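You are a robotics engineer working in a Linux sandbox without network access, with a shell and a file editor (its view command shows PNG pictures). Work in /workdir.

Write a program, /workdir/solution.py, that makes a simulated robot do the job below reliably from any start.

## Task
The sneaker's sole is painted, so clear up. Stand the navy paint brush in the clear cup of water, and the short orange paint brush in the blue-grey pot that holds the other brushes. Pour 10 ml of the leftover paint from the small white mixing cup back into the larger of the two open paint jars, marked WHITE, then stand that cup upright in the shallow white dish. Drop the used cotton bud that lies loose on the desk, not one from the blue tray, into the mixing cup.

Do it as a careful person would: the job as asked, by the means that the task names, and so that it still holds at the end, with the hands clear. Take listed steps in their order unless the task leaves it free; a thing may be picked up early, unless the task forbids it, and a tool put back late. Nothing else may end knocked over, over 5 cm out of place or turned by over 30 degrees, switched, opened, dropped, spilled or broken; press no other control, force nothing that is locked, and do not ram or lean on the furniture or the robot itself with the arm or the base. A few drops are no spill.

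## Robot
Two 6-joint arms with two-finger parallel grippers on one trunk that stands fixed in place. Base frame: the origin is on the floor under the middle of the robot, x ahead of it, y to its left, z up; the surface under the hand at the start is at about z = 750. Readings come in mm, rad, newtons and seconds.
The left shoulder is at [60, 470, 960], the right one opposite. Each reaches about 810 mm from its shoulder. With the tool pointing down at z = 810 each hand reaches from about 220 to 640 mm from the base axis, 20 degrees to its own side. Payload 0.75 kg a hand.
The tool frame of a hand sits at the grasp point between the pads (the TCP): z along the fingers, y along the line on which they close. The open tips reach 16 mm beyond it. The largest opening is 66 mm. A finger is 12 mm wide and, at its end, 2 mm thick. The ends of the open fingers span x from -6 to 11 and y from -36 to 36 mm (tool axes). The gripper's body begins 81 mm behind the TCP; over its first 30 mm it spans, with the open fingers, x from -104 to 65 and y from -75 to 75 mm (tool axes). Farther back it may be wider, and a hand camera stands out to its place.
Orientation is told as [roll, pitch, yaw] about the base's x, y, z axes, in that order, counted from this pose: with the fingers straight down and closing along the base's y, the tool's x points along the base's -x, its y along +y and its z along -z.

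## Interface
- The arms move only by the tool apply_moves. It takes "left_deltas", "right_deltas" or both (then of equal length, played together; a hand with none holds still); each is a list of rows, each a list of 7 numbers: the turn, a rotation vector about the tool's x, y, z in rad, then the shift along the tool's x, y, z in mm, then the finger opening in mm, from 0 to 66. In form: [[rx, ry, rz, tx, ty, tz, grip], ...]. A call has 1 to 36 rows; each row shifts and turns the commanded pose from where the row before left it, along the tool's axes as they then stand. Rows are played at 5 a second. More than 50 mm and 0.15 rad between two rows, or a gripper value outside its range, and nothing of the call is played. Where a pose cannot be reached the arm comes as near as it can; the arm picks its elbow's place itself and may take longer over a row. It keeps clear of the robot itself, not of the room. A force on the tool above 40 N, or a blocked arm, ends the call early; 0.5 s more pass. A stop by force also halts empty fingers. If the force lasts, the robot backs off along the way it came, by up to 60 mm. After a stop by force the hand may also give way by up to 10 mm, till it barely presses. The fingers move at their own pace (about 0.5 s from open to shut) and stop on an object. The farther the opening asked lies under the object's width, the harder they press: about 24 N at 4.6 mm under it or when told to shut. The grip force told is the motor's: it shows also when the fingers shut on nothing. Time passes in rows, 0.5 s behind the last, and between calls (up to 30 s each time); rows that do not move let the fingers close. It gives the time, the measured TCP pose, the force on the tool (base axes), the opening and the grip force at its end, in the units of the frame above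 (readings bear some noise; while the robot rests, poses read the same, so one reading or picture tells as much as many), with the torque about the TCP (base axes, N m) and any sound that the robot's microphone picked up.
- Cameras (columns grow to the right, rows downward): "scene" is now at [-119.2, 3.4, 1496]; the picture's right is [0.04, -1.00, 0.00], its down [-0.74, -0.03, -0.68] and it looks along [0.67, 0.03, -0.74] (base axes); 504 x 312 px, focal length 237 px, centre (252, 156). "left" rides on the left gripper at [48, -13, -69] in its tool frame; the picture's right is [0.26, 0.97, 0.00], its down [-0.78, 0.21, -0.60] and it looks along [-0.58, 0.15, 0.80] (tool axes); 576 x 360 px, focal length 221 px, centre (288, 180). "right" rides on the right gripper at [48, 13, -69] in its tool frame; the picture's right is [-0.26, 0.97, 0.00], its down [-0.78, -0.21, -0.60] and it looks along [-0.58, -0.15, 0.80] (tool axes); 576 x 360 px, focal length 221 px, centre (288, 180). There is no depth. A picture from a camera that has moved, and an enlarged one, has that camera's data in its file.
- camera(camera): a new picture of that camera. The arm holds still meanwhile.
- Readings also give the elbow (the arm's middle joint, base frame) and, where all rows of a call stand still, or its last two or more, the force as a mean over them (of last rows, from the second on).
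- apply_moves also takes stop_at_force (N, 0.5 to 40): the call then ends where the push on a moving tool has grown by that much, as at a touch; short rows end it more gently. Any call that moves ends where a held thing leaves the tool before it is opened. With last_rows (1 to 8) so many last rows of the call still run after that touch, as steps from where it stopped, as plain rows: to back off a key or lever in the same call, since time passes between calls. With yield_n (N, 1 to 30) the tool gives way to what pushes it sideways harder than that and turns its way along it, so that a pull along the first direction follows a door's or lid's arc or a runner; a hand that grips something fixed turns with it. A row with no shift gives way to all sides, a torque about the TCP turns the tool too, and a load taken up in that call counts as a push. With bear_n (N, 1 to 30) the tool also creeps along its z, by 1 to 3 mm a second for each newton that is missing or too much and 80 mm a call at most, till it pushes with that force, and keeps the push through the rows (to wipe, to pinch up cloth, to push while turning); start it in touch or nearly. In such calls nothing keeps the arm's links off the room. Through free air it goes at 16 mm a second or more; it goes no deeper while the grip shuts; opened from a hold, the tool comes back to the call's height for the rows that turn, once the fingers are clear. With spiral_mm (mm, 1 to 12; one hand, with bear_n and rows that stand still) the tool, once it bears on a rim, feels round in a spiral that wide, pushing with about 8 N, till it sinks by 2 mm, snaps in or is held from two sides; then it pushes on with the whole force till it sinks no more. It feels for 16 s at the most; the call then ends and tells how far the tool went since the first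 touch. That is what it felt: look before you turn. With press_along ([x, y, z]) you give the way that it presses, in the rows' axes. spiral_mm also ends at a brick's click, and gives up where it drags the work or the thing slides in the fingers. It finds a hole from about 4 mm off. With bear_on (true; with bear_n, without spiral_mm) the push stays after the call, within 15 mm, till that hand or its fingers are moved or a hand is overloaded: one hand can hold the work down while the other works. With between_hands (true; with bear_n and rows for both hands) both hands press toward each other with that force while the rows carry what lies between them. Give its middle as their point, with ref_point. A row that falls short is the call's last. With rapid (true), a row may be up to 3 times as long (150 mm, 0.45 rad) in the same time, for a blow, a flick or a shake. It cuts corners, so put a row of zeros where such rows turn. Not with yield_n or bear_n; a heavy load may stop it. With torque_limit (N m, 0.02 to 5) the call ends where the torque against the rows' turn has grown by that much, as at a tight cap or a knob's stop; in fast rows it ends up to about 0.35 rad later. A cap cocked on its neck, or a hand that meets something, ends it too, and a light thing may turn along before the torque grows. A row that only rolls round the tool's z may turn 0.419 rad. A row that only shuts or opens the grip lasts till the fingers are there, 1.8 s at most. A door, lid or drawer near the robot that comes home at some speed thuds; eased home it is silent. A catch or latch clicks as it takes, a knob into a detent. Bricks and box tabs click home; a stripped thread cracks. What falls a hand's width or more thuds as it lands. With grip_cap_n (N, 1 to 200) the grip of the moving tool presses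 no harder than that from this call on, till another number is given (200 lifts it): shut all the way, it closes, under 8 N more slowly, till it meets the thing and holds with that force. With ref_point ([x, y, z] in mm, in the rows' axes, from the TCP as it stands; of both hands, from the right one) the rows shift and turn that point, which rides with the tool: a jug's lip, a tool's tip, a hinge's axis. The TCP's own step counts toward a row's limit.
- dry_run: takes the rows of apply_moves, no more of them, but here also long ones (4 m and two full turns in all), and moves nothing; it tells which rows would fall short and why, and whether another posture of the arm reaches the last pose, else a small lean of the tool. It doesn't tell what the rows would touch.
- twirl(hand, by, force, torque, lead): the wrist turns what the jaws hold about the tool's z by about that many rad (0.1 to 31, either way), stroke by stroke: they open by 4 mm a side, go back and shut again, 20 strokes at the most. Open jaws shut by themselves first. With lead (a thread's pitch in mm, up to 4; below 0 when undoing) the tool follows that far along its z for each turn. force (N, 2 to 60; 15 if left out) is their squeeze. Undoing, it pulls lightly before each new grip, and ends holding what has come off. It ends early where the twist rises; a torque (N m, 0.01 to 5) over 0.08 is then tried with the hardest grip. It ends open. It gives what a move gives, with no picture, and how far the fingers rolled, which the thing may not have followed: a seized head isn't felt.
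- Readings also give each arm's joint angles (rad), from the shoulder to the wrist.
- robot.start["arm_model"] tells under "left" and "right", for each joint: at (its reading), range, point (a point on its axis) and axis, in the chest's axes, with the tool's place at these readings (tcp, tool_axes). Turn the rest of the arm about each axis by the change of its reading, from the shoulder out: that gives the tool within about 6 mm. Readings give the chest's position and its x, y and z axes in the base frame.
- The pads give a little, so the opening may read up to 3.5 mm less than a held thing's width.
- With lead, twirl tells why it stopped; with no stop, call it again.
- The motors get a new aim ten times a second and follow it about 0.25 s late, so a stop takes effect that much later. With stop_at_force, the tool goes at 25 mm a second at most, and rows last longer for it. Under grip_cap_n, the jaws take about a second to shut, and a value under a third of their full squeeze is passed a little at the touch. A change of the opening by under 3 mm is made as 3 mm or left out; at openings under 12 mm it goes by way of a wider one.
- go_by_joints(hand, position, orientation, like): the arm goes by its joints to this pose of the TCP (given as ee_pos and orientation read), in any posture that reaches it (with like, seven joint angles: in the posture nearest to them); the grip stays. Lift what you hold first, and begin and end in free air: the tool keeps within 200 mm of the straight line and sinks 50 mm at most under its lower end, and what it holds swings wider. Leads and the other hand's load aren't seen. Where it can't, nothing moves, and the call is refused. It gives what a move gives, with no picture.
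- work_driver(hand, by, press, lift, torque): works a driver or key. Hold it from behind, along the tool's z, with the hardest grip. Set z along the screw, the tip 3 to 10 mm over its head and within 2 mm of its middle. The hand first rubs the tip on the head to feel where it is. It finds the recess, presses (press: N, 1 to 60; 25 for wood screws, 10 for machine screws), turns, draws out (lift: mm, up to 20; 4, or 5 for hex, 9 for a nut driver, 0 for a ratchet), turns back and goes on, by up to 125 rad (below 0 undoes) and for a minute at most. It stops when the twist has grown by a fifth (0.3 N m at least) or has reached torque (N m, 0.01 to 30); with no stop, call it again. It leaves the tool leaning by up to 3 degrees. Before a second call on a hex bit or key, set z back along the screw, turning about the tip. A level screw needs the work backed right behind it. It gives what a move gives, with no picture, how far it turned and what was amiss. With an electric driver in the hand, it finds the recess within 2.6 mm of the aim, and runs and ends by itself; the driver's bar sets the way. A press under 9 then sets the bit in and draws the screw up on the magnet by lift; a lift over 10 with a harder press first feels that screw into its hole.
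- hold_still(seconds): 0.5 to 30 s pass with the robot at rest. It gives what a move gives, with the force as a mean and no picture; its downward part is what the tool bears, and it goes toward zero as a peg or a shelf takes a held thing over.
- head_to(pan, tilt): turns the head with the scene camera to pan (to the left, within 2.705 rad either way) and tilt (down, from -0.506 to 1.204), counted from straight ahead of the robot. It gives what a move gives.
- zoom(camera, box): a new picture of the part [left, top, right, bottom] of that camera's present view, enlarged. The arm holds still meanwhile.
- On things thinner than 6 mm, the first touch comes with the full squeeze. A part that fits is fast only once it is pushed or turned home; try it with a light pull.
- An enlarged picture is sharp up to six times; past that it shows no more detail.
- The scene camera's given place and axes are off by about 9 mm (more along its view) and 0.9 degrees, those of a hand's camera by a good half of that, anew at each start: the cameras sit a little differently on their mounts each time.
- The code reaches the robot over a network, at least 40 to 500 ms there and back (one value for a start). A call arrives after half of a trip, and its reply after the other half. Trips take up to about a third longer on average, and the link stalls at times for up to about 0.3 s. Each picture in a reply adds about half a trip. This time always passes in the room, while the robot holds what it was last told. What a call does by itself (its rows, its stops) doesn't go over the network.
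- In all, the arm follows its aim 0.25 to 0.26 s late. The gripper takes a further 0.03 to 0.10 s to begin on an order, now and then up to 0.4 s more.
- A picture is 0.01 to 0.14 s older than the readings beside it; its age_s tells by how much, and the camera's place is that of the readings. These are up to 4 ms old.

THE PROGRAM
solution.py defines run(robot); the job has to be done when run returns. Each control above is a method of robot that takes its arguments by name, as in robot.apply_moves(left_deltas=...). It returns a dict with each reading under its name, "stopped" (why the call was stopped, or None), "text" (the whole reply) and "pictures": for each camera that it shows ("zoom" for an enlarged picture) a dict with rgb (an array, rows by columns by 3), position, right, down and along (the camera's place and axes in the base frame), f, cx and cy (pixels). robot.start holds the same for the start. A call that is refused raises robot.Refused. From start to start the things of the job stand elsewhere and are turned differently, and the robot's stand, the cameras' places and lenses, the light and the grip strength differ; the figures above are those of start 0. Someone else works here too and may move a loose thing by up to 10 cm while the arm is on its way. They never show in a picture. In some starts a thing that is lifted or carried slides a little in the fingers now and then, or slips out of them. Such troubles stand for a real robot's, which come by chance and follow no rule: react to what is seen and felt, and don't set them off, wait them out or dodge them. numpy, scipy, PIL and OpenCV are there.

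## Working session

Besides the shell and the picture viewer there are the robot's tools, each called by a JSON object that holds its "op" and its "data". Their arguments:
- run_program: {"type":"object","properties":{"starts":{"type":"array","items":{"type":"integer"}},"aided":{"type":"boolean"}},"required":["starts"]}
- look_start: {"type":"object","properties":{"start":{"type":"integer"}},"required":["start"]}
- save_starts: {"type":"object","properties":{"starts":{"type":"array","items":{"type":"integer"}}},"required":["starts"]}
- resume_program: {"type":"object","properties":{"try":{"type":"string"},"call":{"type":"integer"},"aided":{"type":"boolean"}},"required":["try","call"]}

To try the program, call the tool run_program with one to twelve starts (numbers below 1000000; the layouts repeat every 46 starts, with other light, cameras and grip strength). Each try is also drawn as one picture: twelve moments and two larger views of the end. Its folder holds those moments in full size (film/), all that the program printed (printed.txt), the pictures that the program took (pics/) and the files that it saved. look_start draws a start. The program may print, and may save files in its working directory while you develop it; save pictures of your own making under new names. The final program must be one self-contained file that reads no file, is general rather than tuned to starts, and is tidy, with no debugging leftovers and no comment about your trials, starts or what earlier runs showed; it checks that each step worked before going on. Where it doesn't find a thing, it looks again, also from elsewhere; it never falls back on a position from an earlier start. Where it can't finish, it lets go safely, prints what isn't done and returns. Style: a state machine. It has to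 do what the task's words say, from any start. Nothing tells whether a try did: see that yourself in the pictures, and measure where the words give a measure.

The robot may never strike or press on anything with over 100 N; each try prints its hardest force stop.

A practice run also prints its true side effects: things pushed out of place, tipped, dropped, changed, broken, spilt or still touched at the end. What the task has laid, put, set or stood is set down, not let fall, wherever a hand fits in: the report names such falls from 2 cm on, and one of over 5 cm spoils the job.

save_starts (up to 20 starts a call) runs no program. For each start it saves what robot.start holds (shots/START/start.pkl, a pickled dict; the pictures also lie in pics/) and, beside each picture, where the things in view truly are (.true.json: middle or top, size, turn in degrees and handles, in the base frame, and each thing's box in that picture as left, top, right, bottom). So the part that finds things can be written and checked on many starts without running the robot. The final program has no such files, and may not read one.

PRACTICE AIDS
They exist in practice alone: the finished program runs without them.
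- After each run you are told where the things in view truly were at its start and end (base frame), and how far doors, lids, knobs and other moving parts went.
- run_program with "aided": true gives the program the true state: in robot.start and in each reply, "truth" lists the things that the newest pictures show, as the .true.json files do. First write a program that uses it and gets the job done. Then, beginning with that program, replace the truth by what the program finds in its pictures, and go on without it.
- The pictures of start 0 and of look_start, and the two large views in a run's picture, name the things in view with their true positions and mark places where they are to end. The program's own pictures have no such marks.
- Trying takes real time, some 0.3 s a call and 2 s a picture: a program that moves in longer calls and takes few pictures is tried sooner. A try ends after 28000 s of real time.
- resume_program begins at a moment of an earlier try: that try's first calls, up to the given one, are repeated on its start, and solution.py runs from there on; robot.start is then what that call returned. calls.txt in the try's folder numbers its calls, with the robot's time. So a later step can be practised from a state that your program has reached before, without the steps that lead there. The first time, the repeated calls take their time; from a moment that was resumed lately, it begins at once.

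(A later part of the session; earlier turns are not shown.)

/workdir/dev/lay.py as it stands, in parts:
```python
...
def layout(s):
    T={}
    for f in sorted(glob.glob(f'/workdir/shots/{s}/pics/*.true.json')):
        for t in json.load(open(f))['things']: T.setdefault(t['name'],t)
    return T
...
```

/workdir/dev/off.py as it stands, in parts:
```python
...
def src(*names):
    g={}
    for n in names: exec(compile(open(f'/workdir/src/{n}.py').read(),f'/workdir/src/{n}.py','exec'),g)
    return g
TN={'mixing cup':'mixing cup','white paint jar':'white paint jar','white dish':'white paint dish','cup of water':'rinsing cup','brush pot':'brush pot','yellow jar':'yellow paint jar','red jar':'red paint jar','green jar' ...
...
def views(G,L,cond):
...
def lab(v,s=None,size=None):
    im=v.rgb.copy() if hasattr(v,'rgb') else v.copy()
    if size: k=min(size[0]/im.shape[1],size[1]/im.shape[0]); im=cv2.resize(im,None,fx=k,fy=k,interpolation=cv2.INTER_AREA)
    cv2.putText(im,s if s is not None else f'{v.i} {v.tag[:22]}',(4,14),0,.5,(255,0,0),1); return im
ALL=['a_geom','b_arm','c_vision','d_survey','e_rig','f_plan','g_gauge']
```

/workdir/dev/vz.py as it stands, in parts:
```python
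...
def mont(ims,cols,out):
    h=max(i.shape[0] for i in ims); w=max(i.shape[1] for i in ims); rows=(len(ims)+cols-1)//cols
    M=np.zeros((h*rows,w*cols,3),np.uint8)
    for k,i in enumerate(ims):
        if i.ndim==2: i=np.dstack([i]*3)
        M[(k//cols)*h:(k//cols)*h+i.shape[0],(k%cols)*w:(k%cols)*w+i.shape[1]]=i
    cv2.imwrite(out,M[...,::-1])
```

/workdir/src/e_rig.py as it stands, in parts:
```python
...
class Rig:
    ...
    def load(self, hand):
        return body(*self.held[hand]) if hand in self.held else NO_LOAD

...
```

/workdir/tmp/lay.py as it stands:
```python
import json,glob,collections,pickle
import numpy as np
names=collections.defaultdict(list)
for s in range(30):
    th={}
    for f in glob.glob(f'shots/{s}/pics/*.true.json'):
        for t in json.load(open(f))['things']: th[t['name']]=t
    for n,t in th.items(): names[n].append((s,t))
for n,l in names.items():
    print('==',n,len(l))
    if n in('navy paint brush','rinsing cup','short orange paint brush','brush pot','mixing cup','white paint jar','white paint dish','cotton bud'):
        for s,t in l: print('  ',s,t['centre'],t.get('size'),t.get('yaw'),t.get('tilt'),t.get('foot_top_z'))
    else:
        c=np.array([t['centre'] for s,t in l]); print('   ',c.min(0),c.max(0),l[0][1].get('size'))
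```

```bash
cd /workdir && cat src/h_job.py
```

```text
# ---------------------------------------------------------------------------- the job

DOSE = 10.0              # ml
TILT_PER_ML = 2.6 * DEG  # by which the cup is tipped further for more paint
TRIES = 8                # mishaps after which a chore is given up


class Job:
    """The state machine: each state is a method that gives the next one."""

    def __init__(self, robot):
        self.robot, self.rig = robot, Rig(robot)
        self.planner = Planner(self.rig)
        self.chores, self.undone = list(CHORES), []
        self.on_desk = [CUP, JAR, DISH, GLASS, POT, *CAPS, NAVY, ORANGE]   # what the head looks for
        self.overview = None
        self.hints = {}              # thing: where it was last, if it has been looked for at all
        self.grasp, self.relaying = None, False
        self.way_out = None          # a hand and the pose by which it leaves a tight place
        self.doubtful = [JAR, CUP, GLASS]   # what gets a close look before the work begins
        self.refuted = []            # things and places where a close look did not show them
        self.levels = {}             # vessel: the height of its paint before any is poured
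        self.tilts, self.poured = [], False
        self.mishaps = self.relays = 0

    def run(self):
        state = self.wake
        while state:
            try:
                state = state()
            except (Trouble, self.robot.Refused) as trouble:
                print(f"trouble: {trouble}")
                self.mishaps += 1
                state = self.recover if self.mishaps < 2 * TRIES else self.stop if self.rig.held else None
        for words in self.undone + [chore.words for chore in self.chores]:
            print(f"not done: {words}")

    @property
    def survey(self):
        return self.rig.survey

    @property
    def chore(self):
        return self.chores[0]

    # -------- finding things

    def wake(self):
        for hand, arm in self.rig.arms.items():
            arm.go_afresh(PARKED[hand])
        self.robot.head_to(pan=0, tilt=0.95)
        self.rig.wide = View(self.robot.camera(camera="scene")["pictures"]["scene"])
        return self.look_over

    def look_over(self):
        """With the arms out of the way, the head finds whatever is not where it was."""
        rig, survey = self.rig, self.survey
        for hand in SIDE:
            rig.park(hand)
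        shot, view = rig.head_view(WORK_AREA)
        lost = [thing for thing in self.on_desk if thing not in survey.marks
                or not trace(view, thing, lying_at(survey.state(thing)), 3.0).clear]
        for thing in lost:
            self.forget(thing)
        for thing in lost:
            self.locate(view, thing, find(view, thing, WORK_AREA))
        survey.absorb(shot, [view], lost)
        rig.clutter = clutter_columns(view)
        for thing in survey.marks:
            if isinstance(thing, Round):
                apart = np.linalg.norm(rig.clutter[:, :2] - survey.state(thing)[:2], axis=1)
                rig.clutter = rig.clutter[apart > thing.girth + 12]
        if POT in lost:
            rig.standing[POT] = ANY_BRUSHES
        self.overview = view
        return self.choose

    def forget(self, thing):
        if thing in self.survey.marks:
            self.hints[thing] = [self.survey.state(thing)[:2]]
            del self.survey.marks[thing]

    def locate(self, view, thing, candidates):
        """Marks a thing at the first of these places that shows it clearly and that no other thing takes."""
        others = [(self.survey.spot(other), other.girth) for other in self.survey.marks if isinstance(other, Round)]

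        def refuted(candidate):
            return any(other is thing and np.linalg.norm(candidate[1] - state) < 25 for other, state in self.refuted)

        for score, state in sorted(candidates, key=refuted):
            free = all(np.linalg.norm(state[:2] - spot[:2]) > girth for spot, girth in others)
            if free and (thing is not BUD or score > 0.7) and trace(view, thing, lying_at(state), 3.0).clear:
                self.survey.mark(thing, state)
                return True
        return False

    def calibrate(self, hand):
        spots = sorted((self.survey.spot(thing, 30) for thing in self.survey.marks),
                       key=lambda spot: np.linalg.norm(spot[:2] - [380, 150 * SIDE[hand]]))
        if len(spots) < 4:
            raise Trouble("the head makes out too little on the desk")
        self.rig.calibrate(hand, np.mean(spots[:4], 0))
        return self.choose

    def examine(self, vessel):
        """Looks into a vessel from three sides, with the arm that will work there, and measures its paint."""
        rig, views = self.rig, []
        hand = nearer_hand(self.survey.spot(POT if vessel is GLASS else JAR) if {POT, JAR} <= set(self.survey.marks)
                           else self.survey.spot(vessel))
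        rig.arms[hand].grip = OPEN
        for turn, distance in ((0, 190), (-55, 140), (55, 140)):
            spot = self.survey.spot(vessel, vessel.height - 10)
            rig.travel(hand, rig.viewpoint(hand, spot, turn * DEG, 15 * DEG, distance + 0.5 * (vessel.height - 45)))
            try:
                views.append(self.survey.around(vessel, rig.close_up(hand, vessel)[1]))
            except Trouble:
                continue
        if not views:
            self.refuted.append((vessel, self.survey.state(vessel)))
            self.forget(vessel)
            raise Trouble(f"what the head took for the {vessel.name} is something else, or gone")
        if vessel is not GLASS:
            clarity, level = paint_height(views, vessel)
            if clarity < 0.1:
                raise Trouble(f"the paint's edge in the {vessel.name} does not show")
            self.levels[vessel] = level
        return self.choose

    def search(self, thing):
        """Looks for a thing with the hands' cameras: closely where it is suspected, else all over the desk."""
        rig = self.rig
        hints = self.hints.setdefault(thing, []) + [state[:2] for _, state in find(self.overview, thing, WORK_AREA)[:4]]
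        sweep = sorted(np.column_stack(combinations((280, 420, 560), range(-450, 451, 150))),
                       key=lambda middle: np.linalg.norm(middle - (self.hints[thing] or [WORK_AREA.middle])[0]))
        while hints or sweep:
            middle, half, distance = (hints.pop(0), 70, 180) if hints else (sweep.pop(0), 115, 260)
            spot, area = np.r_[middle, DESK], Area(middle, (half, half))
            hand = nearer_hand(spot)
            rig.arms[hand].grip = OPEN
            try:
                pose = rig.viewpoint(hand, spot, (0, 50, -50)[self.mishaps % 3] * DEG, -10 * DEG, distance)
            except Trouble:
                continue
            rig.travel(hand, pose)
            view = rig.look(hand, detail=area.corners(0))[-1 if thing is BUD else 0]
            candidates = find(view, thing, area)
            if self.locate(view, thing, candidates):
                return self.choose
            if half > 100 and thing is BUD:
                hints += [state[:2] for _, state in candidates[:1]]
        if thing is BUD and self.chore.thing is not BUD:
            return self.choose
        self.mishaps += TRIES // 3 + 1
        raise Trouble(f"the {thing.name} is nowhere to be seen")

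    def sticks_in(self, hand, vessel, thing, end):
        """Looks into a vessel, from several sides if need be; gives balls round the sticks of this kind in it."""
        rig = self.rig
        rig.arms[hand].grip = OPEN
        for turn, tilt in ((0, 0), (60, -15), (-60, -15), (30, 15)):
            spot = self.survey.spot(vessel, vessel.height)
            rig.travel(hand, rig.viewpoint(hand, spot, turn * DEG, tilt * DEG, 100 + 1.3 * vessel.height))
            whole, close = rig.close_up(hand, vessel, 2.2)
            desk = whole.desk_colour(Area(spot, (150, 150)))
            found = [balls for clarity, balls in leaning_sticks(self.survey.around(vessel, close), desk, vessel, thing, end)
                     if clarity > 0.45]
            if found:
                return np.vstack(found)
        return NO_LOAD

    def inspect_pot(self):
        self.rig.standing[POT] = self.sticks_in(nearer_hand(self.survey.spot(POT)), POT, OTHER_BRUSH, -1)
        return self.choose

    # -------- choosing and picking up

    def choose(self):
        rig = self.rig
        if not self.chores:
            return None
        if self.mishaps >= TRIES:
            return self.lay_down if rig.held else self.give_up
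        for hand in SIDE:
            if hand not in self.survey.tips:
                return partial(self.calibrate, hand)
        while self.doubtful:
            vessel = self.doubtful.pop(0)
            if vessel in self.survey.marks:
                return partial(self.examine, vessel)
        chore = self.chore
        pouring = chore.thing is CUP and not self.poured
        for thing in [chore.vessel] + [JAR] * pouring + [chore.thing] * (not rig.held):
            if thing not in self.survey.marks:
                return self.lay_down if rig.held else partial(self.search, thing)
        if POT in self.survey.marks and rig.standing[POT] is ANY_BRUSHES:
            if not rig.held:
                return self.inspect_pot
            if chore.vessel is POT:
                return self.lay_down
        if rig.held:
            return self.delivery()
        if BUD not in self.hints:
            return partial(self.search, BUD)
        for vessel in (JAR, CUP):
            if pouring and vessel not in self.levels:
                return partial(self.examine, vessel)
        if chore.thing is NAVY and BUD in self.survey.marks:
            self.planner.reserve(CHORES[-1])
        cost, self.grasp = min((self.planner.grasp(hand, chore, True, pouring) for hand in SIDE), key=lambda plan: plan[0])
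        self.relaying = False
        if cost > 14 + 10 * self.relays:
            least, grasp = min((self.planner.grasp(hand, chore, False, False) for hand in SIDE), key=lambda plan: plan[0])
            if cost - least > 10 and self.relays < 2:
                self.grasp, self.relaying = grasp, True
        if self.grasp is None:
            raise Trouble(f"no hand can take the {chore.thing.name} where it has to go")
        return self.pick

    def delivery(self):
        if self.relaying:
            return self.lay_down
        if isinstance(self.chore.thing, Stick):
            return self.insert
        return self.stand_cup if self.poured else self.pour

    def pick(self):
        rig, thing, grasp = self.rig, self.chore.thing, self.grasp
        hand, arm = grasp.hand, rig.arms[grasp.hand]

        def taking(height):
            return shifted(lying_at(self.survey.state(thing)) @ grasp.tool, height * UP)

        arm.grip, planned = OPEN, taking(APPROACH)
        rig.travel(hand, planned, within=3)
        rig.look(hand, thing)
        if gap(planned, taking(APPROACH))[0] > 10:
            self.mishaps += 1
            return self.choose
        self.way_out = hand, taking(APPROACH + 15)
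        arm.set_grip(grasp.opening)
        rig.slide(hand, taking(22), within=2.5)
        if isinstance(thing, Stick):
            rig.slide(hand, taking(7), 6)
            arm.touch_down()
            if abs(grasp.tool[2, 1]) > 0.1:   # the lower finger of a banked hand rises as it closes
                arm.set_grip(grasp.opening - 12)
                arm.touch_down()
            arm.set_grip(0, grip_cap_n=6)
            arm.set_grip(0, grip_cap_n=200)
        else:
            rig.slide(hand, taking(1), 6, within=2.5)
            arm.set_grip(0, grip_cap_n=10)
        rig.held[hand] = thing, grasp.hold
        tucked = PLATFORM_EDGE + 18 - place(lying_at(self.survey.state(thing)), hull(thing))[:, 0].min()
        self.forget(thing)
        if thing in self.on_desk:
            self.on_desk.remove(thing)
        if tucked > 0:
            self.way_out = hand, shifted(self.way_out[1], tucked * AHEAD)
            rig.slide(hand, shifted(rig.tool(hand), 14 * UP), 6)
            rig.slide(hand, shifted(rig.tool(hand), tucked * AHEAD), 6)
        self.leave()
        self.check_hold(rig.picture(hand)[1])
        return self.delivery()

    def leave(self):
        if self.way_out:
            (hand, pose), self.way_out = self.way_out, None
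            self.rig.slide(hand, pose, 9)

    def check_hold(self, view, head=None):
        """Makes sure that the thing is in the hand, and finds how it sits there; tells how far its foot has shifted.

        For a stick that takes the head's picture as well.
        """
        rig, hand = self.rig, self.grasp.hand
        (thing, hold), width = rig.held[hand], rig.arms[hand].width
        views = [view.posed(self.survey.mount(hand))]
        views[0].clear = np.ones_like(view.clear)
        if thing is not CUP:
            rig.mask_fingers(hand, views[0], width)
        if head:
            views.append(head.posed(np.linalg.inv(rig.tool(hand)) @ head.pose))
        clarity, found = fit_hold(views, thing, hold)
        if width < (40 if thing is CUP else 1.5):
            self.let_go(OPEN)
            raise Trouble(f"the {thing.name} is not in the hand")
        foot = np.zeros(3) if thing is CUP else thing.axis(self.grasp.end * thing.length / 2)
        shift = np.linalg.norm(place(found, foot) - place(hold, foot))
        watched = head and views[1].sees(place(found, thing.outline()[0])).mean() > 0.4
        if clarity < 0.4 or not (thing is CUP or watched and shift > 7):
            return 0.0
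        rig.held[hand] = thing, found
        return shift

    def let_go(self, opening):
        """Opens the fingers; the thing counts as lying on the desk till it is seen in its vessel."""
        hand = self.grasp.hand
        thing = self.rig.held.pop(hand)[0]
        if thing is not BUD:
            self.on_desk.append(thing)
        self.rig.arms[hand].set_grip(opening)

    # -------- delivering sticks

    def watch(self, vessel, thing):
        """The head's picture of a vessel and of the stick over it; the vessel must not be gone."""
        spot = self.survey.spot(vessel)
        view = self.rig.head_view(Area(spot, (60, 60)), vessel.height + 0.7 * thing.length)[1]
        seen = trace(view, vessel, lying_at(self.survey.state(vessel)), 5.0)
        if seen.shown > 0.4 and seen.quality < 0.55:
            raise Trouble(f"the {vessel.name} does not show where it was")
        return view

    def insert(self):
        rig, chore, hand = self.rig, self.chore, self.grasp.hand
        for _ in range(4):
            hold = rig.held[hand][1]
            poses = self.planner.insertion(hand, chore, hold, self.grasp.end)[1]
            if poses is None:
                return self.lay_down
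            over, low = poses
            rig.travel(hand, over, within=4)
            if not self.check_hold(rig.look(hand)[0], self.watch(chore.vessel, chore.thing)):
                break
        else:
            raise Trouble(f"the {chore.thing.name} keeps shifting in the fingers")
        self.way_out = hand, over
        rig.slide(hand, low, 8, within=4)
        self.watch(chore.vessel, chore.thing)
        self.let_go(AJAR + 8)
        rig.arms[hand].rest(1.0)
        self.way_out = hand, shifted(low, -55 * low[:3, 2])
        self.leave()
        if chore.thing is NAVY:
            top = heading(bearing(-(low @ hold)[:3, 0]))
            rig.standing[GLASS] = rod(5 * UP - 23 * top, 171 * UP + 87 * top, 12)
        return self.verify_stick

    def verify_stick(self):
        rig, chore = self.rig, self.chore
        found = self.sticks_in(self.grasp.hand, chore.vessel, chore.thing, self.grasp.end)
        if not len(found):
            raise Trouble(f"the {chore.thing.name} does not show in the {chore.vessel.name}")
        rig.standing[chore.vessel] = np.vstack([found, rig.standing[POT]]) if chore.vessel is POT else found
        return self.next_chore

    # -------- pouring

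    def approach(self, vessel, plan):
        """Brings the cup to where its hand sees the vessel over the lip; gives the direction and that pose."""
        rig, hand = self.rig, self.grasp.hand
        way = plan(hand, rig.held[hand][1])[1]
        if way is None:
            raise Trouble(f"the cup cannot be brought to the {vessel.name}")
        yaw, ready = way
        self.leave()
        rig.travel(hand, upright(ready) @ np.linalg.inv(rig.held[hand][1]))
        self.way_out = hand, rig.tool(hand)
        self.check_hold(rig.picture(hand)[1])
        self.carry([ready], 12, 4)
        self.look_past_cup(vessel)
        return yaw, ready

    def look_past_cup(self, vessel):
        whole, close = self.rig.close_up(self.grasp.hand, vessel, 4.0)
        self.check_hold(whole)
        return self.survey.around(vessel, close)

    def carry(self, cups, step, within=None, slack=0.25 * DEG):
        """Moves the held cup through these poses."""
        rig, hand = self.rig, self.grasp.hand
        tools = [rig.tool(hand), *(np.array(cups) @ np.linalg.inv(rig.held[hand][1]))]
        path = [q for start, end in itertools.pairwise(tools) for q in rig.straight(hand, start, end)]
        rig.arms[hand].follow(paced(hand, path, step), slack)
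        if within:
            rig.arms[hand].settle(path[-1], within)

    def cup_tilt(self):
        hand = self.grasp.hand
        return np.arccos((self.rig.tool(hand) @ self.rig.held[hand][1])[2, 2])

    def pour(self):
        """Tips the cup over the jar to a tilt at which just the rest should stay in it, and measures the dose."""
        rig, hand = self.rig, self.grasp.hand
        if not self.tilts:
            self.tilts.append(dosing_tilt(self.levels[CUP]))
        wanted = self.tilts[-1]
        yaw, ready = self.approach(JAR, self.planner.pour)

        def arc(tilt, back=0.0):
            return tipped(JAR, self.survey.spot(JAR), yaw, tilt, back)

        tilts = np.linspace(READY, wanted - 1.5 * DEG, 9)
        self.carry([arc(tilts[0], 30), arc(tilts[2], 20)], 12, 3)
        self.look_past_cup(JAR)
        self.carry([arc(tilts[2])], 8, 3)
        self.carry([arc(tilt) for tilt in tilts[3:]], 10)
        for _ in range(3):
            self.check_hold(rig.picture(hand)[1])
            if self.cup_tilt() > wanted - 0.7 * DEG:
                break
            self.carry([arc(wanted)], 10, slack=0.6 * DEG)
        rig.arms[hand].rest(5)
        self.carry([*map(arc, tilts[-2::-1]), ready], 14, 4)
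        level = paint_height([self.look_past_cup(JAR)], JAR)[1]
        dose = JAR.volume(self.levels[JAR], level)
        if dose < 0.93 * DOSE and level < JAR.height - 4 and len(self.tilts) < 4:
            self.tilts.append(wanted + TILT_PER_ML * min(DOSE - dose, 2.5))
            return self.pour
        if abs(dose - DOSE) > 0.2 * DOSE:
            self.undone.append(f"pour {DOSE:.0f} ml of paint back; the jar seems to have got {dose:.0f} ml")
        self.poured, self.mishaps = True, 0
        self.leave()
        return self.stand_cup

    def stand_cup(self):
        rig, hand = self.rig, self.grasp.hand
        yaw = self.approach(DISH, self.planner.setting)[0]
        spot = self.survey.spot(DISH)
        self.carry([frame(rot_z(yaw), spot + 50 * UP)], 12, 3)
        self.way_out = hand, rig.tool(hand)
        self.check_hold(rig.picture(hand)[1])
        self.carry([frame(rot_z(yaw), spot + 20 * UP)], 8, 2)
        toe = place(np.linalg.inv(rig.held[hand][1]), finger_corners(52, 1))[:, 2].min()
        self.carry([frame(rot_z(yaw), spot + max(DISH.bore[0][0] - 0.5, DISH.height + 5 - toe) * UP)], 4)
        self.let_go(59)
        rig.slide(hand, shifted(rig.tool(hand), 12 * UP), 6)
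        rig.arms[hand].grip = OPEN
        self.survey.mark(CUP_IN_DISH, self.survey.state(DISH))
        self.way_out = hand, shifted(rig.tool(hand), 45 * UP)
        self.leave()
        return self.verify_cup

    def verify_cup(self):
        """Sees, from several sides if need be, that the cup stands in the dish."""
        rig, hand, survey = self.rig, self.grasp.hand, self.survey
        spot, floor = survey.spot(DISH), DISH.bore[0][0]
        for turn in (0, 60, -60):
            rig.travel(hand, rig.viewpoint(hand, spot + 40 * UP, turn * DEG, 3 * DEG, 150))
            view = rig.look(hand, detail=spot + hull(CUP_IN_DISH) * [1.3, 1.3, 1.1])[1]
            cup = trace(view, CUP_IN_DISH, lying_at(survey.state(DISH)), 8.0)
            view.hide(survey.spot(CUP_IN_DISH, floor) + hull(CUP), 1)
            if cup.clear and trace(view, DISH, lying_at(survey.state(DISH)), 5.0).clear:
                break
        else:
            del survey.marks[CUP_IN_DISH]
            raise Trouble("the cup does not show in the dish")
        del survey.marks[DISH]
        self.on_desk[self.on_desk.index(DISH)] = CUP_IN_DISH
        return self.next_chore

    # -------- going on

    def lay_down(self):
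        """Lays the thing on a free place of the desk, from where it is easier to take."""
        rig, hand = self.rig, self.grasp.hand
        thing, hold = rig.held[hand]
        state = self.planner.laying(self.grasp, self.chore, hold)[1]
        if state is None:
            raise Trouble(f"there is no place to lay the {thing.name} down")
        low = lying_at(state) @ np.linalg.inv(hold)
        rig.travel(hand, shifted(low, APPROACH * UP), within=4)
        rig.look(hand)
        self.way_out = hand, shifted(low, (APPROACH + 15) * UP)
        rig.slide(hand, shifted(low, 12 * UP), 8, within=3)
        rig.slide(hand, shifted(low, (thing is not CUP) * 2 * UP), 4)
        self.let_go(self.grasp.opening)
        self.survey.mark(thing, state)
        self.relays += 1
        self.leave()
        return self.look_over

    def stop(self):
        """Lowers what is still in the hand as far as there is room, lets go of it and draws back."""
        rig, hand = self.rig, self.grasp.hand
        start, obstacles, load = rig.tool(hand), rig.obstacles(), rig.load(hand)
        low = start
        while rig.clearance(hand, rig.joints(hand, low), obstacles, load=load) > 5 \
                and (place(low, load[:, :3])[:, 2] - load[:, 3]).min() > DESK + 3:
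            low = shifted(low, -4 * UP)
        try:
            rig.slide(hand, low, 8)
        finally:
            self.let_go(self.grasp.opening)
        rig.slide(hand, start)

    def next_chore(self):
        thing = self.chores.pop(0).thing
        if thing in self.on_desk and thing not in self.survey.marks:
            self.on_desk.remove(thing)
        self.rig.shunned.clear()
        self.mishaps = self.relays = 0
        return self.look_over

    def give_up(self):
        self.undone.append(self.chore.words)
        return self.next_chore

    def recover(self):
        """Gets clear, sees whether the thing is still in the hand, and takes stock of the desk."""
        rig = self.rig
        rig.shunned += [rig.tool(hand) for hand in SIDE if not rig.is_parked(hand)]
        self.leave()
        for hand in list(rig.held):
            self.check_hold(rig.picture(hand)[1])
        if self.chores and self.chore.thing is BUD:
            self.forget(BUD)
        return self.look_over


def dosing_tilt(level):
    """The tilt at which nearly the dose has run out of a cup that was filled to this height."""
    return (75 + 3.1 * (21.3 - level)) * DEG


def nearer_hand(spot):
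    return "left" if spot[1] > 0 else "right"


def run(robot):
    Job(robot).run()
```

```bash
cd /workdir && cat dev/off.py dev/j1.py dev/rec.py tmp/sm.sh mk py; ls runs tmp dev
```

```text
# offline helpers
import sys,pickle,glob; sys.path.insert(0,'/workdir/dev')
import vz
from vz import load,pics,mont
import numpy as np, cv2
np.set_printoptions(precision=2,suppress=True,linewidth=200)
def truth(L,first=True):
    T={}
    for n,k,o in L:
        for t in o.get('truth') or []:
            if not first or t['name'] not in T: T[t['name']]=t
    return T
def mosaic(P):
    T=[p for p in P if p['tag']=='tile'][:6]
    m=dict(T[0]); m['rgb']=np.vstack([np.hstack([p['rgb'] for p in T[j*3:j*3+3]]) for j in range(2)]); return m
def src(*names):
    g={}
    for n in names: exec(compile(open(f'/workdir/src/{n}.py').read(),f'/workdir/src/{n}.py','exec'),g)
    return g
TN={'mixing cup':'mixing cup','white paint jar':'white paint jar','white dish':'white paint dish','cup of water':'rinsing cup','brush pot':'brush pot','yellow jar':'yellow paint jar','red jar':'red paint jar','green jar':'green jar cap','navy brush':'navy paint brush','orange brush':'short orange paint brush','cotton bud':'cotton bud'}
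def tstate(T,name):
    if TN[name] not in T:
        o={'yellow jar':[484,346],'red jar':[547,366],'green jar':[610,378]}.get(name)
        return None if o is None else np.r_[np.array(o)+np.array(T['brush pot']['centre'][:2])-[505,-225],0]
    t=T[TN[name]]; return np.r_[t['centre'][:2],np.radians(t['yaw']) if t['size'][0]>2*t['size'][1] else 0]
def hview(G,S,p,h,opening=66):
    v=G['View'](p); m=v.posed(S.mount(h))
    for sd in(1,-1): m.hide(G['finger_corners'](opening,sd),1.5 if h in S.tips else 6)
    return v
def readq(G,st,h):
    from scipy.spatial.transform import Rotation
    return G['inverse'](h,G['frame'](Rotation.from_euler("xyz", st[h + "_orientation"]).as_matrix() @ G['rot_y'](np.pi),st[h+'_ee_pos']))
def draw(G,S,v,shot=None,k=1):
    im=cv2.resize(v.rgb,None,fx=k,fy=k,interpolation=cv2.INTER_CUBIC); m=cv2.resize(v.clear,None,fx=k,fy=k,interpolation=0)==0
    im[...,2][m]=im[...,2][m]//2+60
    used={tuple(s) for s,t in shot.traces} if shot else set()
    for th,sl in S.marks.items():
        uv,z=v.project(G['place'](G['lying_at'](S.x[sl]),th.outline()[0]))
        for u,d in zip(uv,z):
            if d>5 and abs(u).max()<5000: cv2.circle(im,tuple(np.round((u*k-.5)*16).astype(int)),12,(0,220,0) if tuple(sl) in used else (255,0,0),-1,cv2.LINE_AA,4)
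    return im

def views(G,L,cond):
    out=[]
    for i,(n,k,o) in enumerate(L):
        N=o.get('note')
        if N and o.get('pictures') and cond(o['tag'],n,k):
            p=dict(next(iter(o['pictures'].values())))
            if 'mosaic' in N: m=N['mosaic']; p.update(rgb=m['rgb'],f=m['f'],cx=m['centre'][0],cy=m['centre'][1])
            v=G['View'](p); v.pose=N['pose']; v.note=N; v.tag=o['tag']; v.i=i; v.cam=k['camera']; v.zoom=n=='zoom'; v.truth={t['name']:t for t in o.get('truth') or []}
            if 'clear' in N: v.clear=np.unpackbits(N['clear'])[:v.clear.size].reshape(v.clear.shape)
            out.append(v)
    return out
def lab(v,s=None,size=None):
    im=v.rgb.copy() if hasattr(v,'rgb') else v.copy()
    if size: k=min(size[0]/im.shape[1],size[1]/im.shape[0]); im=cv2.resize(im,None,fx=k,fy=k,interpolation=cv2.INTER_AREA)
    cv2.putText(im,s if s is not None else f'{v.i} {v.tag[:22]}',(4,14),0,.5,(255,0,0),1); return im
ALL=['a_geom','b_arm','c_vision','d_survey','e_rig','f_plan','g_gauge']


LOG=open('dbg.txt','w')
def dbg(*a): print(*a,file=LOG,flush=True)
TN={'mixing cup':'mixing cup','cup in the dish':'mixing cup','white paint jar':'white paint jar','white dish':'white paint dish','cup of water':'rinsing cup','brush pot':'brush pot','navy brush':'navy paint brush','orange brush':'short orange paint brush','cotton bud':'cotton bud'}
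def sn(t): return t.name.split()[-1 if t in(CUP,JAR,DISH,GLASS,POT,BUD) else 0] if t is not CUP_IN_DISH else 'cupd'
def wrap(cls,name,after=None):
    f=getattr(cls,name)
    def g(self,*a,**k):
        R=REC[0]; old=R.tag; R.tag=(old+'/' if old else '')+name+(':'+sn(JOB[0].chores[0].thing) if not old and JOB[0].chores else '')
        if not old and name!='choose': dbg('== %s t=%.0f call %d'%(R.tag,max(x.clock for x in JOB[0].rig.arms.values()),len(R.log)),*[getattr(x,'name',x) for x in a])
        try:
            o=f(self,*a,**k)
            if after: after(self,o,*a,**k)
            return o
        except Exception as e:
            if not old: dbg('   !!',repr(e)[:300])
            raise
        finally: R.tag=old
    g.__name__=name; setattr(cls,name,g)
REC=[None]; JOB=[None]
def note(**k): REC[0].log[-1][2].setdefault('note',{}).update(k)
def snapshot(rig): S=rig.survey; return dict(marks={t.name:S.state(t).copy() for t in S.marks},held={h:(t.name,H) for h,(t,H) in rig.held.items()},tools={h:rig.tool(h) for h in SIDE},mounts={h:S.mount(h) for h in SIDE},widths={h:a.width for h,a in rig.arms.items()},standing={v.name:b for v,b in rig.standing.items()})
_abs=Survey.absorb
def absorb(S,shot,V,things,reach=4.,target=None):
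    p0=S.camera(shot)[0]; s0=S.state(target).copy() if target else None; seen=_abs(S,shot,V,things,reach,target); rig=JOB[0].rig
    if 'look' in REC[0].tag.split('/')[-1:] and shot.hand!='head':
        P=[e for e in REC[0].log if e[2].get('pictures')][-len(V):]
        for e,v in zip(P,V): e[2]['note']=dict(snapshot(rig),pose=v.pose,clear=np.packbits(v.clear))
        dbg('   look',shot.hand[0],'%.0fmm'%gap(p0,V[0].pose)[0],' '.join('%s%s %.2f/%.1f'%('*'*(t is target),sn(t),s.quality,s.shown) for t,s in seen.items() if t is target or s.shown>.3 and not s.clear),'+%d'%sum(s.clear for t,s in seen.items() if t is not target),(S.state(target)-s0)[:2].round(1) if target else '')
    return seen
Survey.absorb=absorb
def a_head(rig,o,*a,**k): note(**snapshot(rig),pose=o[1].pose,mosaic=dict(rgb=o[1].rgb,f=o[1].f,centre=o[1].centre),clear=np.packbits(o[1].clear))
def a_pic(rig,o,hand): note(**snapshot(rig),pose=rig.tool(hand)@rig.survey.mount(hand))
def a_over(job,o):
    S=job.survey; T=REC[0].truth
    dbg('   '+' '.join('%s %s'%(sn(t),(S.state(t)[:2]-(T[TN[t.name]]['centre'][:2] if T.get(TN.get(t.name)) else 0)).round().astype(int) if t in S.marks else 'MISSING') for t in job.on_desk if t not in CAPS or t not in S.marks))
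_fit=fit_hold
def fit_hold(views,thing,hold):
    c,h=_fit(views,thing,hold); D=h@np.linalg.inv(hold); a=JOB[0].rig.arms[JOB[0].grasp.hand]; dbg('   hold%d %.2f'%(len(views),c),(rotvec(D[:3,:3])/DEG).round(1),D[:3,3].round(1),'width',a.width,'tilt %.1f'%(np.arccos((JOB[0].rig.tool(a.hand)@h)[2,2])/DEG) if thing is CUP else '',*([('true',(place(np.linalg.inv(JOB[0].rig.tool(a.hand)),REC[0].truth[TN[thing.name]]['centre'])-place(hold,[0,0,22.6 if thing is CUP else thing.level])).round().tolist())] if REC[0].truth else [])); return c,h
_ls=leaning_sticks
def leaning_sticks(*a):
    F=_ls(*a); dbg('   sticks',' '.join('%.2f%s'%(c,b[-1,:3].round()) for c,b in F)); return F
_ph=paint_height
def paint_height(V,ves):
    o=_ph(V,ves); dbg('   level',sn(ves),np.round(o,2),*([np.round(_ph([v],ves),2) for v in V] if len(V)>1 else [])); return o
_fb=find_bud
def find_bud(v,a):
    F=_fb(v,a); dbg('   buds',' '.join('%.2f%s'%(c,s[:2].round()) for c,s in F)); return F
_vol=Round.volume
def vol(s,a,b): o=_vol(s,a,b); dbg('   DOSE %.1f'%o); return o
Round.volume=vol
_rt=Rig.route
def route(s,*a):
    t=time.process_time(); o=_rt(s,*a); t=time.process_time()-t
    if t>2: dbg('   route %.1fs'%t,len(o))
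    return o
Rig.route=route
def a_watch(job,v,ves,th): s=trace(v,ves,lying_at(job.survey.state(ves)),5.); dbg('   watch %.2f/%.1f/%.1f'%(s.quality,s.shown,s.shift))
def a_choose(job,o):
    g=job.grasp
    if getattr(o,'__name__','')=='pick': dbg('   grasp',g.hand,'relay' if job.relaying else '','tilt %.0f bank %.0f skew %.0f'%(-np.degrees(np.arcsin(g.tool[2,0])),np.degrees(np.arcsin(g.tool[2,1])),np.degrees(np.arctan((g.opening-AJAR)/10))),g.end)
def toez(arm): return min(place(JOB[0].rig.tool(arm.hand),[[x,y*(arm.width/2+2),16] for x in(-5.5,8.3) for y in(-1,1)])[:,2])-DESK
def a_shut(arm,o,opening=0,**k):
    if opening==0 and k.get('grip_cap_n')!=6: dbg('   shut: width',arm.width,'force',arm.force,'toe z %.1f'%(min(place(JOB[0].rig.tool(arm.hand),[[x,y,16] for x in(-5.5,8.3) for y in(-2,2)])[:,2])-DESK))
for n in 'wake look_over calibrate search inspect_pot choose pick insert verify_stick verify_cup examine stop pour stand_cup lay_down recover give_up watch'.split(): wrap(Job,n,{'look_over':a_over,'choose':a_choose,'watch':a_watch,'pour':lambda j,o:dbg('   tilts',np.array(j.tilts)/DEG)}.get(n))
wrap(Rig,'look'); wrap(Rig,'head_view',a_head); wrap(Rig,'picture',a_pic); wrap(Arm,'set_grip',a_shut); wrap(Arm,'touch_down',lambda arm,o:dbg('   touch %.1f'%toez(arm)))
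_t=Rec._t
def t2(s,o):
    job=JOB[0]
    for t in o.get('truth') or []:
        old=s.truth.get(t['name']); held=[TN[x.name] for x,_ in job.rig.held.values()] if job else []
        if old and t['name'] not in held and t['name'] in TN.values() and np.linalg.norm(np.subtract(old['centre'],t['centre']))>8 and 'clock' in o or old and 'clock' not in o and t['name'] not in held and t['name'] in TN.values() and np.linalg.norm(np.subtract(old['centre'],t['centre']))>8:
            dbg('   MOVED',len(s.log),t['name'],old['centre'],t['centre'],'t',o.get('clock'))
    _t(s,o)
Rec._t=t2
def run(robot):
    r=REC[0]=Rec(robot); job=JOB[0]=Job(r)
    try: job.run()
    finally: r.save()
import pickle, time
class Rec:
    def __init__(s,robot):
        s._r=robot; s.start=robot.start; s.Refused=robot.Refused; s.log=[('start',{},robot.start)]; s.tag=''; s.truth={}
        s._t(robot.start)
    def _t(s,o):
        for t in o.get('truth') or []: s.truth[t['name']]=t
    def __getattr__(s,name):
        def f(**k):
            o=getattr(s._r,name)(**k); o['tag']=s.tag; s.log.append((name,k,o)); s._t(o)
            return o
        return f
    def save(s): pickle.dump(s.log,open('log.pkl','wb'))
np.set_printoptions(precision=2,suppress=True,linewidth=200)
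#!/bin/bash
# short summary of runs
for r in "$@"; do d=runs/$r; echo "## $r $(grep -E '^==' $d/dbg.txt | tail -1 | awk '{print $3}') $(grep -E 'level|DOSE' $d/dbg.txt | sed -E 's/ +level (cup|jar) \[ *([0-9.]+) +([0-9.-]+) *\].*/\1:\3(\2)/; s/ +DOSE /D/' | tr '\n' ' ') $(grep tilts $d/dbg.txt | tail -1)"; awk '/^==/{s=$2" "$3" call "$5} /!!/{print "  " s substr($0,1,150)} /relay|route/{print "  " $0}' $d/dbg.txt | head -${N:-8}; grep "not done" $d/printed.txt; done
#!/bin/bash
cd /workdir; cat src/[a-h]_*.py "$@" > solution.py
#!/bin/bash
cd /workdir; PYTHONPATH=$PYTHONPATH:/workdir/dev exec python "$@"
dev:
base0.py
e1.py
e2.py
e3.py
fake.py
gt.py
j1.py
j2.py
kin0.py
lay.py
off.py
p1.py
p2.py
p3.py
rec.py
replay.py
s1.py
sub.py
vz.py
x1.py

runs:
003_start0
004_start0
004_start17
005_start0
006_start0
006_start1
006_start2
006_start3
006_start4
006_start5
007_start0
008_start1
008_start2
008_start3
009_start2
010_start0
010_start2
011_start2
012_start2
013_start0
013_start1
013_start3
014_start0
014_start1
014_start2
014_start4
014_start5
014_start6
015_start1
016_start5
017_start5
018_start5
019_start0
019_start12
019_start3
019_start4
019_start6
019_start7
019_start8
019_start9
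020_start10
020_start11
020_start3
020_start7
020_start8
020_start9

tmp:
004_start0.res
004_start0_left.jit
004_start0_left.png
004_start0_right.jit
004_start0_right.png
004_start17.res
004_start17_left.jit
004_start17_left.png
004_start17_right.jit
004_start17_right.png
a.png
b.png
b1.py
b2.py
ba.py
bd0.py
bd1.py
bd2.py
bf.py
bl.py
buds.pkl
c.png
c1.py
c_new.py
cv.py
d1.py
dq_004_start0_left.png
dq_004_start0_right.png
dq_004_start17_left.png
dq_004_start17_right.png
e.py
e1.py
e2.py
e3.py
e4.py
g4.py
h1.py
h2.py
hb2.py
hd.py
hd2.py
head0.pkl
head1.pkl
head2.pkl
head3.pkl
head4.pkl
head5.pkl
j7.py
j8.py
l1.py
l2.py
l3.py
lag.py
lay.py
lev_008_start1.png
lev_008_start2.png
lev_008_start3.png
lev_009_start2.png
ln.py
m.png
mont.py
o.txt
o1.txt
o17.txt
o2.txt
o3.txt
of.py
p1.py
p2.py
p3.py
pl.py
pl2.py
ps.py
q.py
r1.py
r2.py
rt.py
rt2.py
s1.py
s2.py
s3.py
s8.py
s8b.py
s8c.py
sm.sh
t.py
t2.py
t3.py
t4.py
t5.py
t6.py
tb.py
td.py
tips_008_start1_left.pkl
tips_008_start2_left.pkl
tips_008_start3_left.pkl
tips_010_start0_left.pkl
tips_010_start0_right.pkl
tips_010_start2_left.pkl
tips_010_start2_right.pkl
tips_013_start0_left.pkl
tips_013_start0_right.pkl
tips_013_start1_left.pkl
tips_013_start1_right.pkl
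tips_013_start3_left.pkl
tips_013_start3_right.pkl
tp.py
tr.py
tt.py
v1.py
v2.py
v3.py
v4.py
v5.py
v6.py
v7.py
v8.py
v9.py
```

```bash
cd /workdir && sed -n '/== search/,/== pick/p' runs/020_start9/dbg.txt | head -50; cat > tmp/w1.py <<'E'
from off import *
G=src(*ALL)
L=load('020_start9')
V=views(G,L,lambda tag,n,k: tag.startswith('search') or (tag.startswith('look_over') and 'head' in tag))
print([(v.i,v.tag,v.rgb.shape) for v in V][:14])
cv2.imwrite('tmp/a.png',V[0].rgb[...,::-1])
S=[v for v in V if v.tag.startswith('search')]
mont([lab(v) for v in S[:6]],2,'tmp/b.png')
E
./py tmp/w1.py
```

```text
== search:navy t=135 call 81 cotton bud
   buds 0.89[466. -63.] 0.88[ 461. -358.] 0.66[606. 371.] 0.62[664. 454.] 0.58[ 486. -198.] 0.54[ 487. -161.] 0.53[ 495. -294.] 0.53[ 614. -139.] 0.52[ 468. -280.] 0.51[ 631. -390.]
   look r 2mm  +1 
   buds 0.52[458. -79.]
   look r 2mm  +1 
   buds 
   look l 0mm  +0 
   buds 0.65[604. 380.] 0.52[644. 385.] 0.52[631. 357.]
   MOVED 96 cotton bud [459.0, -72.0, 752.0] [740.0, 580.0, 756.0] t 162.1
   MOVED 96 cotton bud [459.0, -72.0, 752.0] [740.0, 591.0, 756.0] t 162.1
   MOVED 97 cotton bud [740.0, 591.0, 756.0] [740.0, 580.0, 756.0] t 163.2
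   MOVED 98 cotton bud [740.0, 591.0, 756.0] [740.0, 580.0, 756.0] t None
   MOVED 99 cotton bud [740.0, 591.0, 756.0] [740.0, 569.0, 756.0] t None
   MOVED 99 cotton bud [740.0, 591.0, 756.0] [740.0, 580.0, 756.0] t None
   look l 0mm  +0 
   buds 0.65[645. 478.] 0.64[723. 487.] 0.60[636. 522.] 0.60[682. 483.]
   MOVED 104 cotton bud [740.0, 591.0, 756.0] [459.0, -72.0, 752.0] t None
   look r 2mm  +4 
   buds 0.89[455. -72.]
   grasp right  tilt -10 bank 0 skew 15 1
== pick:navy t=174 call 105
[(10, 'look_over:navy/head_view', (624, 1512, 3)), (83, 'search:navy/look/picture', (360, 576, 3)), (84, 'search:navy/look', (360, 576, 3)), (87, 'search:navy/look/picture', (360, 576, 3)), (88, 'search:navy/look', (360, 576, 3)), (93, 'search:navy/look/picture', (360, 576, 3)), (94, 'search:navy/look', (360, 576, 3)), (97, 'search:navy/look/picture', (360, 576, 3)), (98, 'search:navy/look', (360, 576, 3)), (103, 'search:navy/look/picture', (360, 576, 3)), (104, 'search:navy/look', (360, 576, 3)), (146, 'look_over:orange/head_view', (624, 1512, 3)), (180, 'look_over:orange/head_view', (624, 1512, 3)), (227, 'look_over:cup/head_view', (624, 1512, 3))]
```

View /workdir/tmp/a.png

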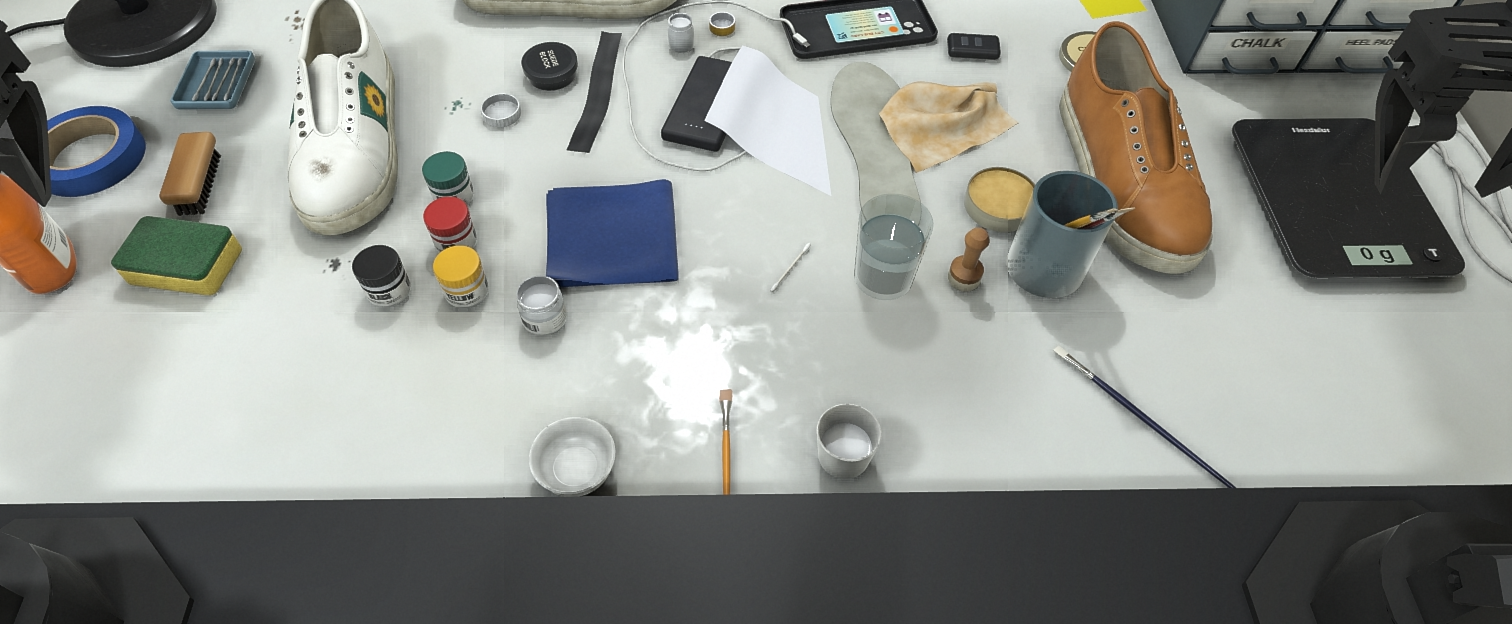

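View /workdir/tmp/b.png

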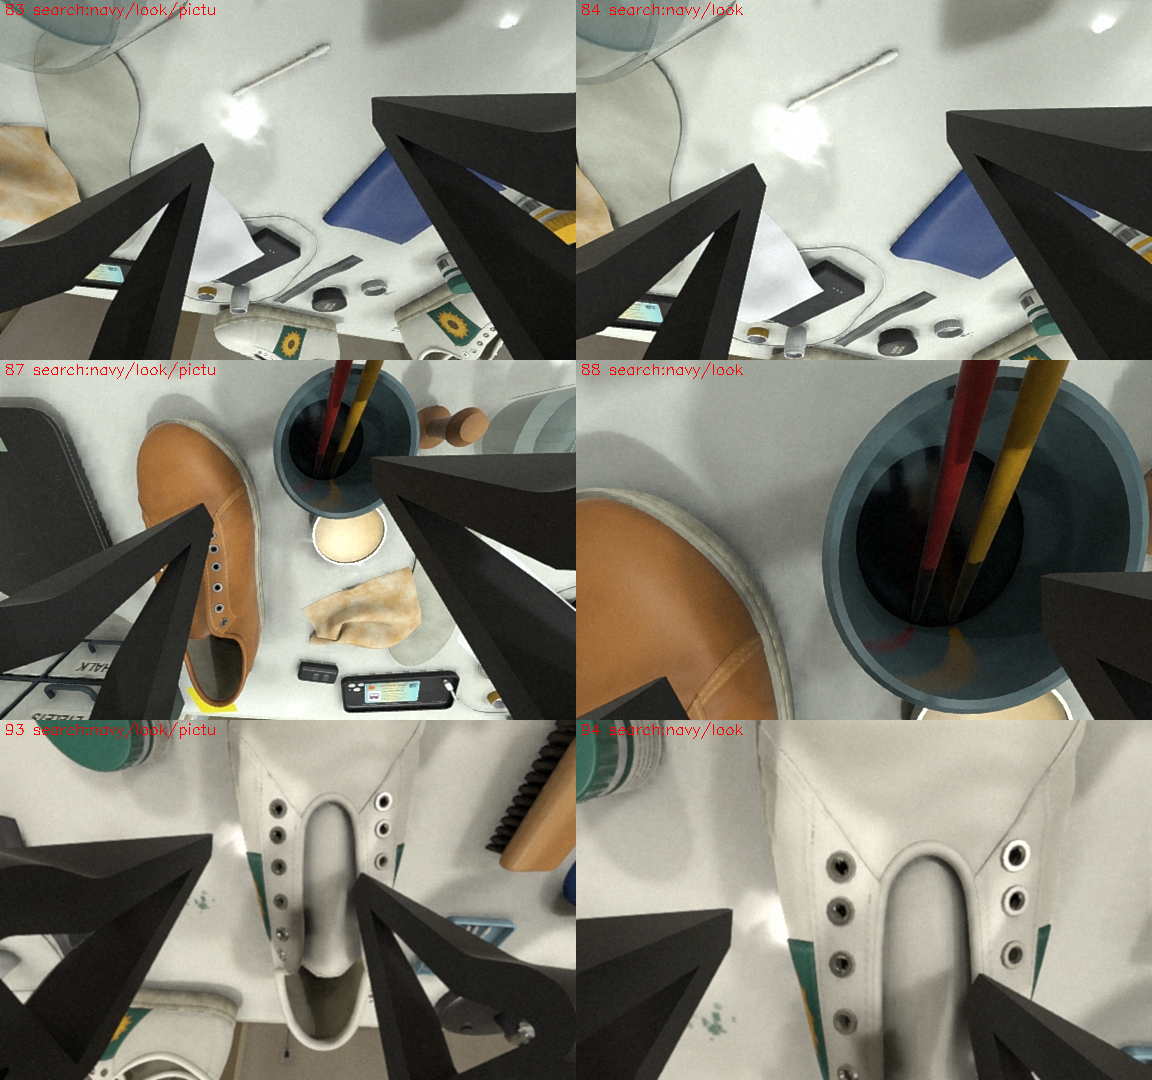

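```bash
cd /workdir && cat dev/lay.py | head -30; cat > tmp/w2.py <<'E'
from off import *
from lay import layout
import collections
T=layout(9)
for n,t in T.items(): print(n,t['centre'],t['size'],t['yaw'])
for s in range(30):
    T=layout(s)
    sn=[t for n,t in T.items() if n=='white sneaker']
    if not sn: print(s,[n for n in T if 'sneak' in n]); continue
    t=sn[0]; c=np.array(t['centre'][:2]); a=np.radians(t['yaw']); R=np.array([[np.cos(a),np.sin(a)],[-np.sin(a),np.cos(a)]])
    def d(p): return np.linalg.norm(np.maximum(np.abs(R@(np.array(p[:2])-c))-np.array(t['size'][:2])/2,0))
    print(s,c,t['yaw'],{k.split()[-1] if k[0]!='n' and k[0]!='s' else k[:5]:int(d(T[v]['centre'])) for k,v in TN.items() if v in T and k not in('yellow jar','red jar','green jar')})
E
./py tmp/w2.py
```

```text
import json,glob,numpy as np
def layout(s):
    T={}
    for f in sorted(glob.glob(f'/workdir/shots/{s}/pics/*.true.json')):
        for t in json.load(open(f))['things']: T.setdefault(t['name'],t)
    return T
if __name__=='__main__':
    N=['navy paint brush','short orange paint brush','rinsing cup','brush pot','mixing cup','white paint jar','white paint dish','cotton bud']
    for s in range(30):
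        T=layout(s); o=f'{s:2d} '
        for n in N:
            t=T.get(n); o+=('-' if t is None else '%d,%d'%tuple(t['centre'][:2])+(',%d'%t['yaw'] if t['size'][0]>2*t['size'][1] else '')).ljust(14 if 'brush'==n[-5:] else 9)
        if 'cotton bud' in T:
            b=np.array(T['cotton bud']['centre'][:2]); o+=' L%d R%d g%d'%(np.hypot(*(b-[60,470])),np.hypot(*(b-[60,-470])),np.hypot(*(b-T['rinsing cup']['centre'][:2])))
        print(o)
    seen={}
    for s in range(30):
        T=layout(s); dy=T['brush pot']['centre'][1]+225; dx=T['brush pot']['centre'][0]-505
        for n,t in T.items():
            if n not in N and 'size' in t and n not in seen and 380<t['centre'][0]-dx<720 and abs(t['centre'][1]-dy)<480 and t['centre'][2]>750: seen[n]=(t['centre'][0]-dx,t['centre'][1]-dy,t['size'][0],t['size'][1],t['foot_top_z'][1],t['yaw'])
    print('; '.join(f'{n} '+','.join('%d'%x for x in v) for n,v in seen.items()))
navy paint brush [282.0, -379.0, 753.0] [200.0, 8.0, 7.0] 40.0
rinsing cup [446.0, -163.0, 793.0] [68.0, 66.0, 85.0] 180.0
short orange paint brush [242.0, -5.0, 753.0] [150.0, 12.0, 7.0] 0.0
brush pot [455.0, -325.0, 800.0] [76.0, 76.0, 100.0] 180.0
mixing cup [250.0, -107.0, 773.0] [54.0, 53.0, 45.0] 168.0
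white paint jar [401.0, 167.0, 771.0] [42.0, 42.0, 42.0] 108.0
white paint dish [241.0, 124.0, 764.0] [72.0, 70.0, 29.0] 115.0
cotton bud [459.0, -72.0, 752.0] [72.0, 5.0, 5.0] 145.0
red paint brush [435.0, -332.0, 838.0] [190.0, 13.0, 7.0] 179.0
yellow paint brush [434.0, -319.0, 837.0] [190.0, 7.0, 7.0] -178.0
wax dauber [442.0, -242.0, 785.0] [32.0, 32.0, 70.0] -180.0
open wax tin [540.0, -295.0, 760.0] [74.0, 74.0, 20.0] 180.0
yellow jar cap [434.0, 246.0, 789.0] [44.0, 43.0, 12.0] -90.0
brown sneaker [580.0, -435.0, 801.0] [285.0, 102.0, 103.0] -176.0Traceback (most recent call last):
  File "/workdir/tmp/w2.py", line 5, in <module>
    for n,t in T.items(): print(n,t['centre'],t['size'],t['yaw'])
                                              ~^^^^^^^^
KeyError: 'size'
```

```bash
cd /workdir && sed -i "s/^for n,t in T.items(): print.*/print('; '.join('%s %s %s'%(n,np.int_(t['centre'][:2]),np.int_(t['size'])) for n,t in T.items() if 'size' in t and t['size'][2]>40))/" tmp/w2.py && ./py tmp/w2.py
```

```text
rinsing cup [ 446 -163] [68 66 85]; brush pot [ 455 -325] [ 76  76 100]; mixing cup [ 250 -107] [54 53 45]; white paint jar [401 167] [42 42 42]; wax dauber [ 442 -242] [32 32 70]; brown sneaker [ 580 -435] [285 102 103]; yellow paint jar [434 246] [42 42 42]
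0 []
1 []
2 []
3 []
4 []
5 []
6 []
7 []
8 ['brown sneaker']
9 ['brown sneaker']
10 []
11 []
12 []
13 []
14 []
15 []
16 []
17 []
18 []
19 []
20 []
21 []
22 []
23 []
24 []
25 []
26 []
27 ['brown sneaker']
28 []
29 []
```

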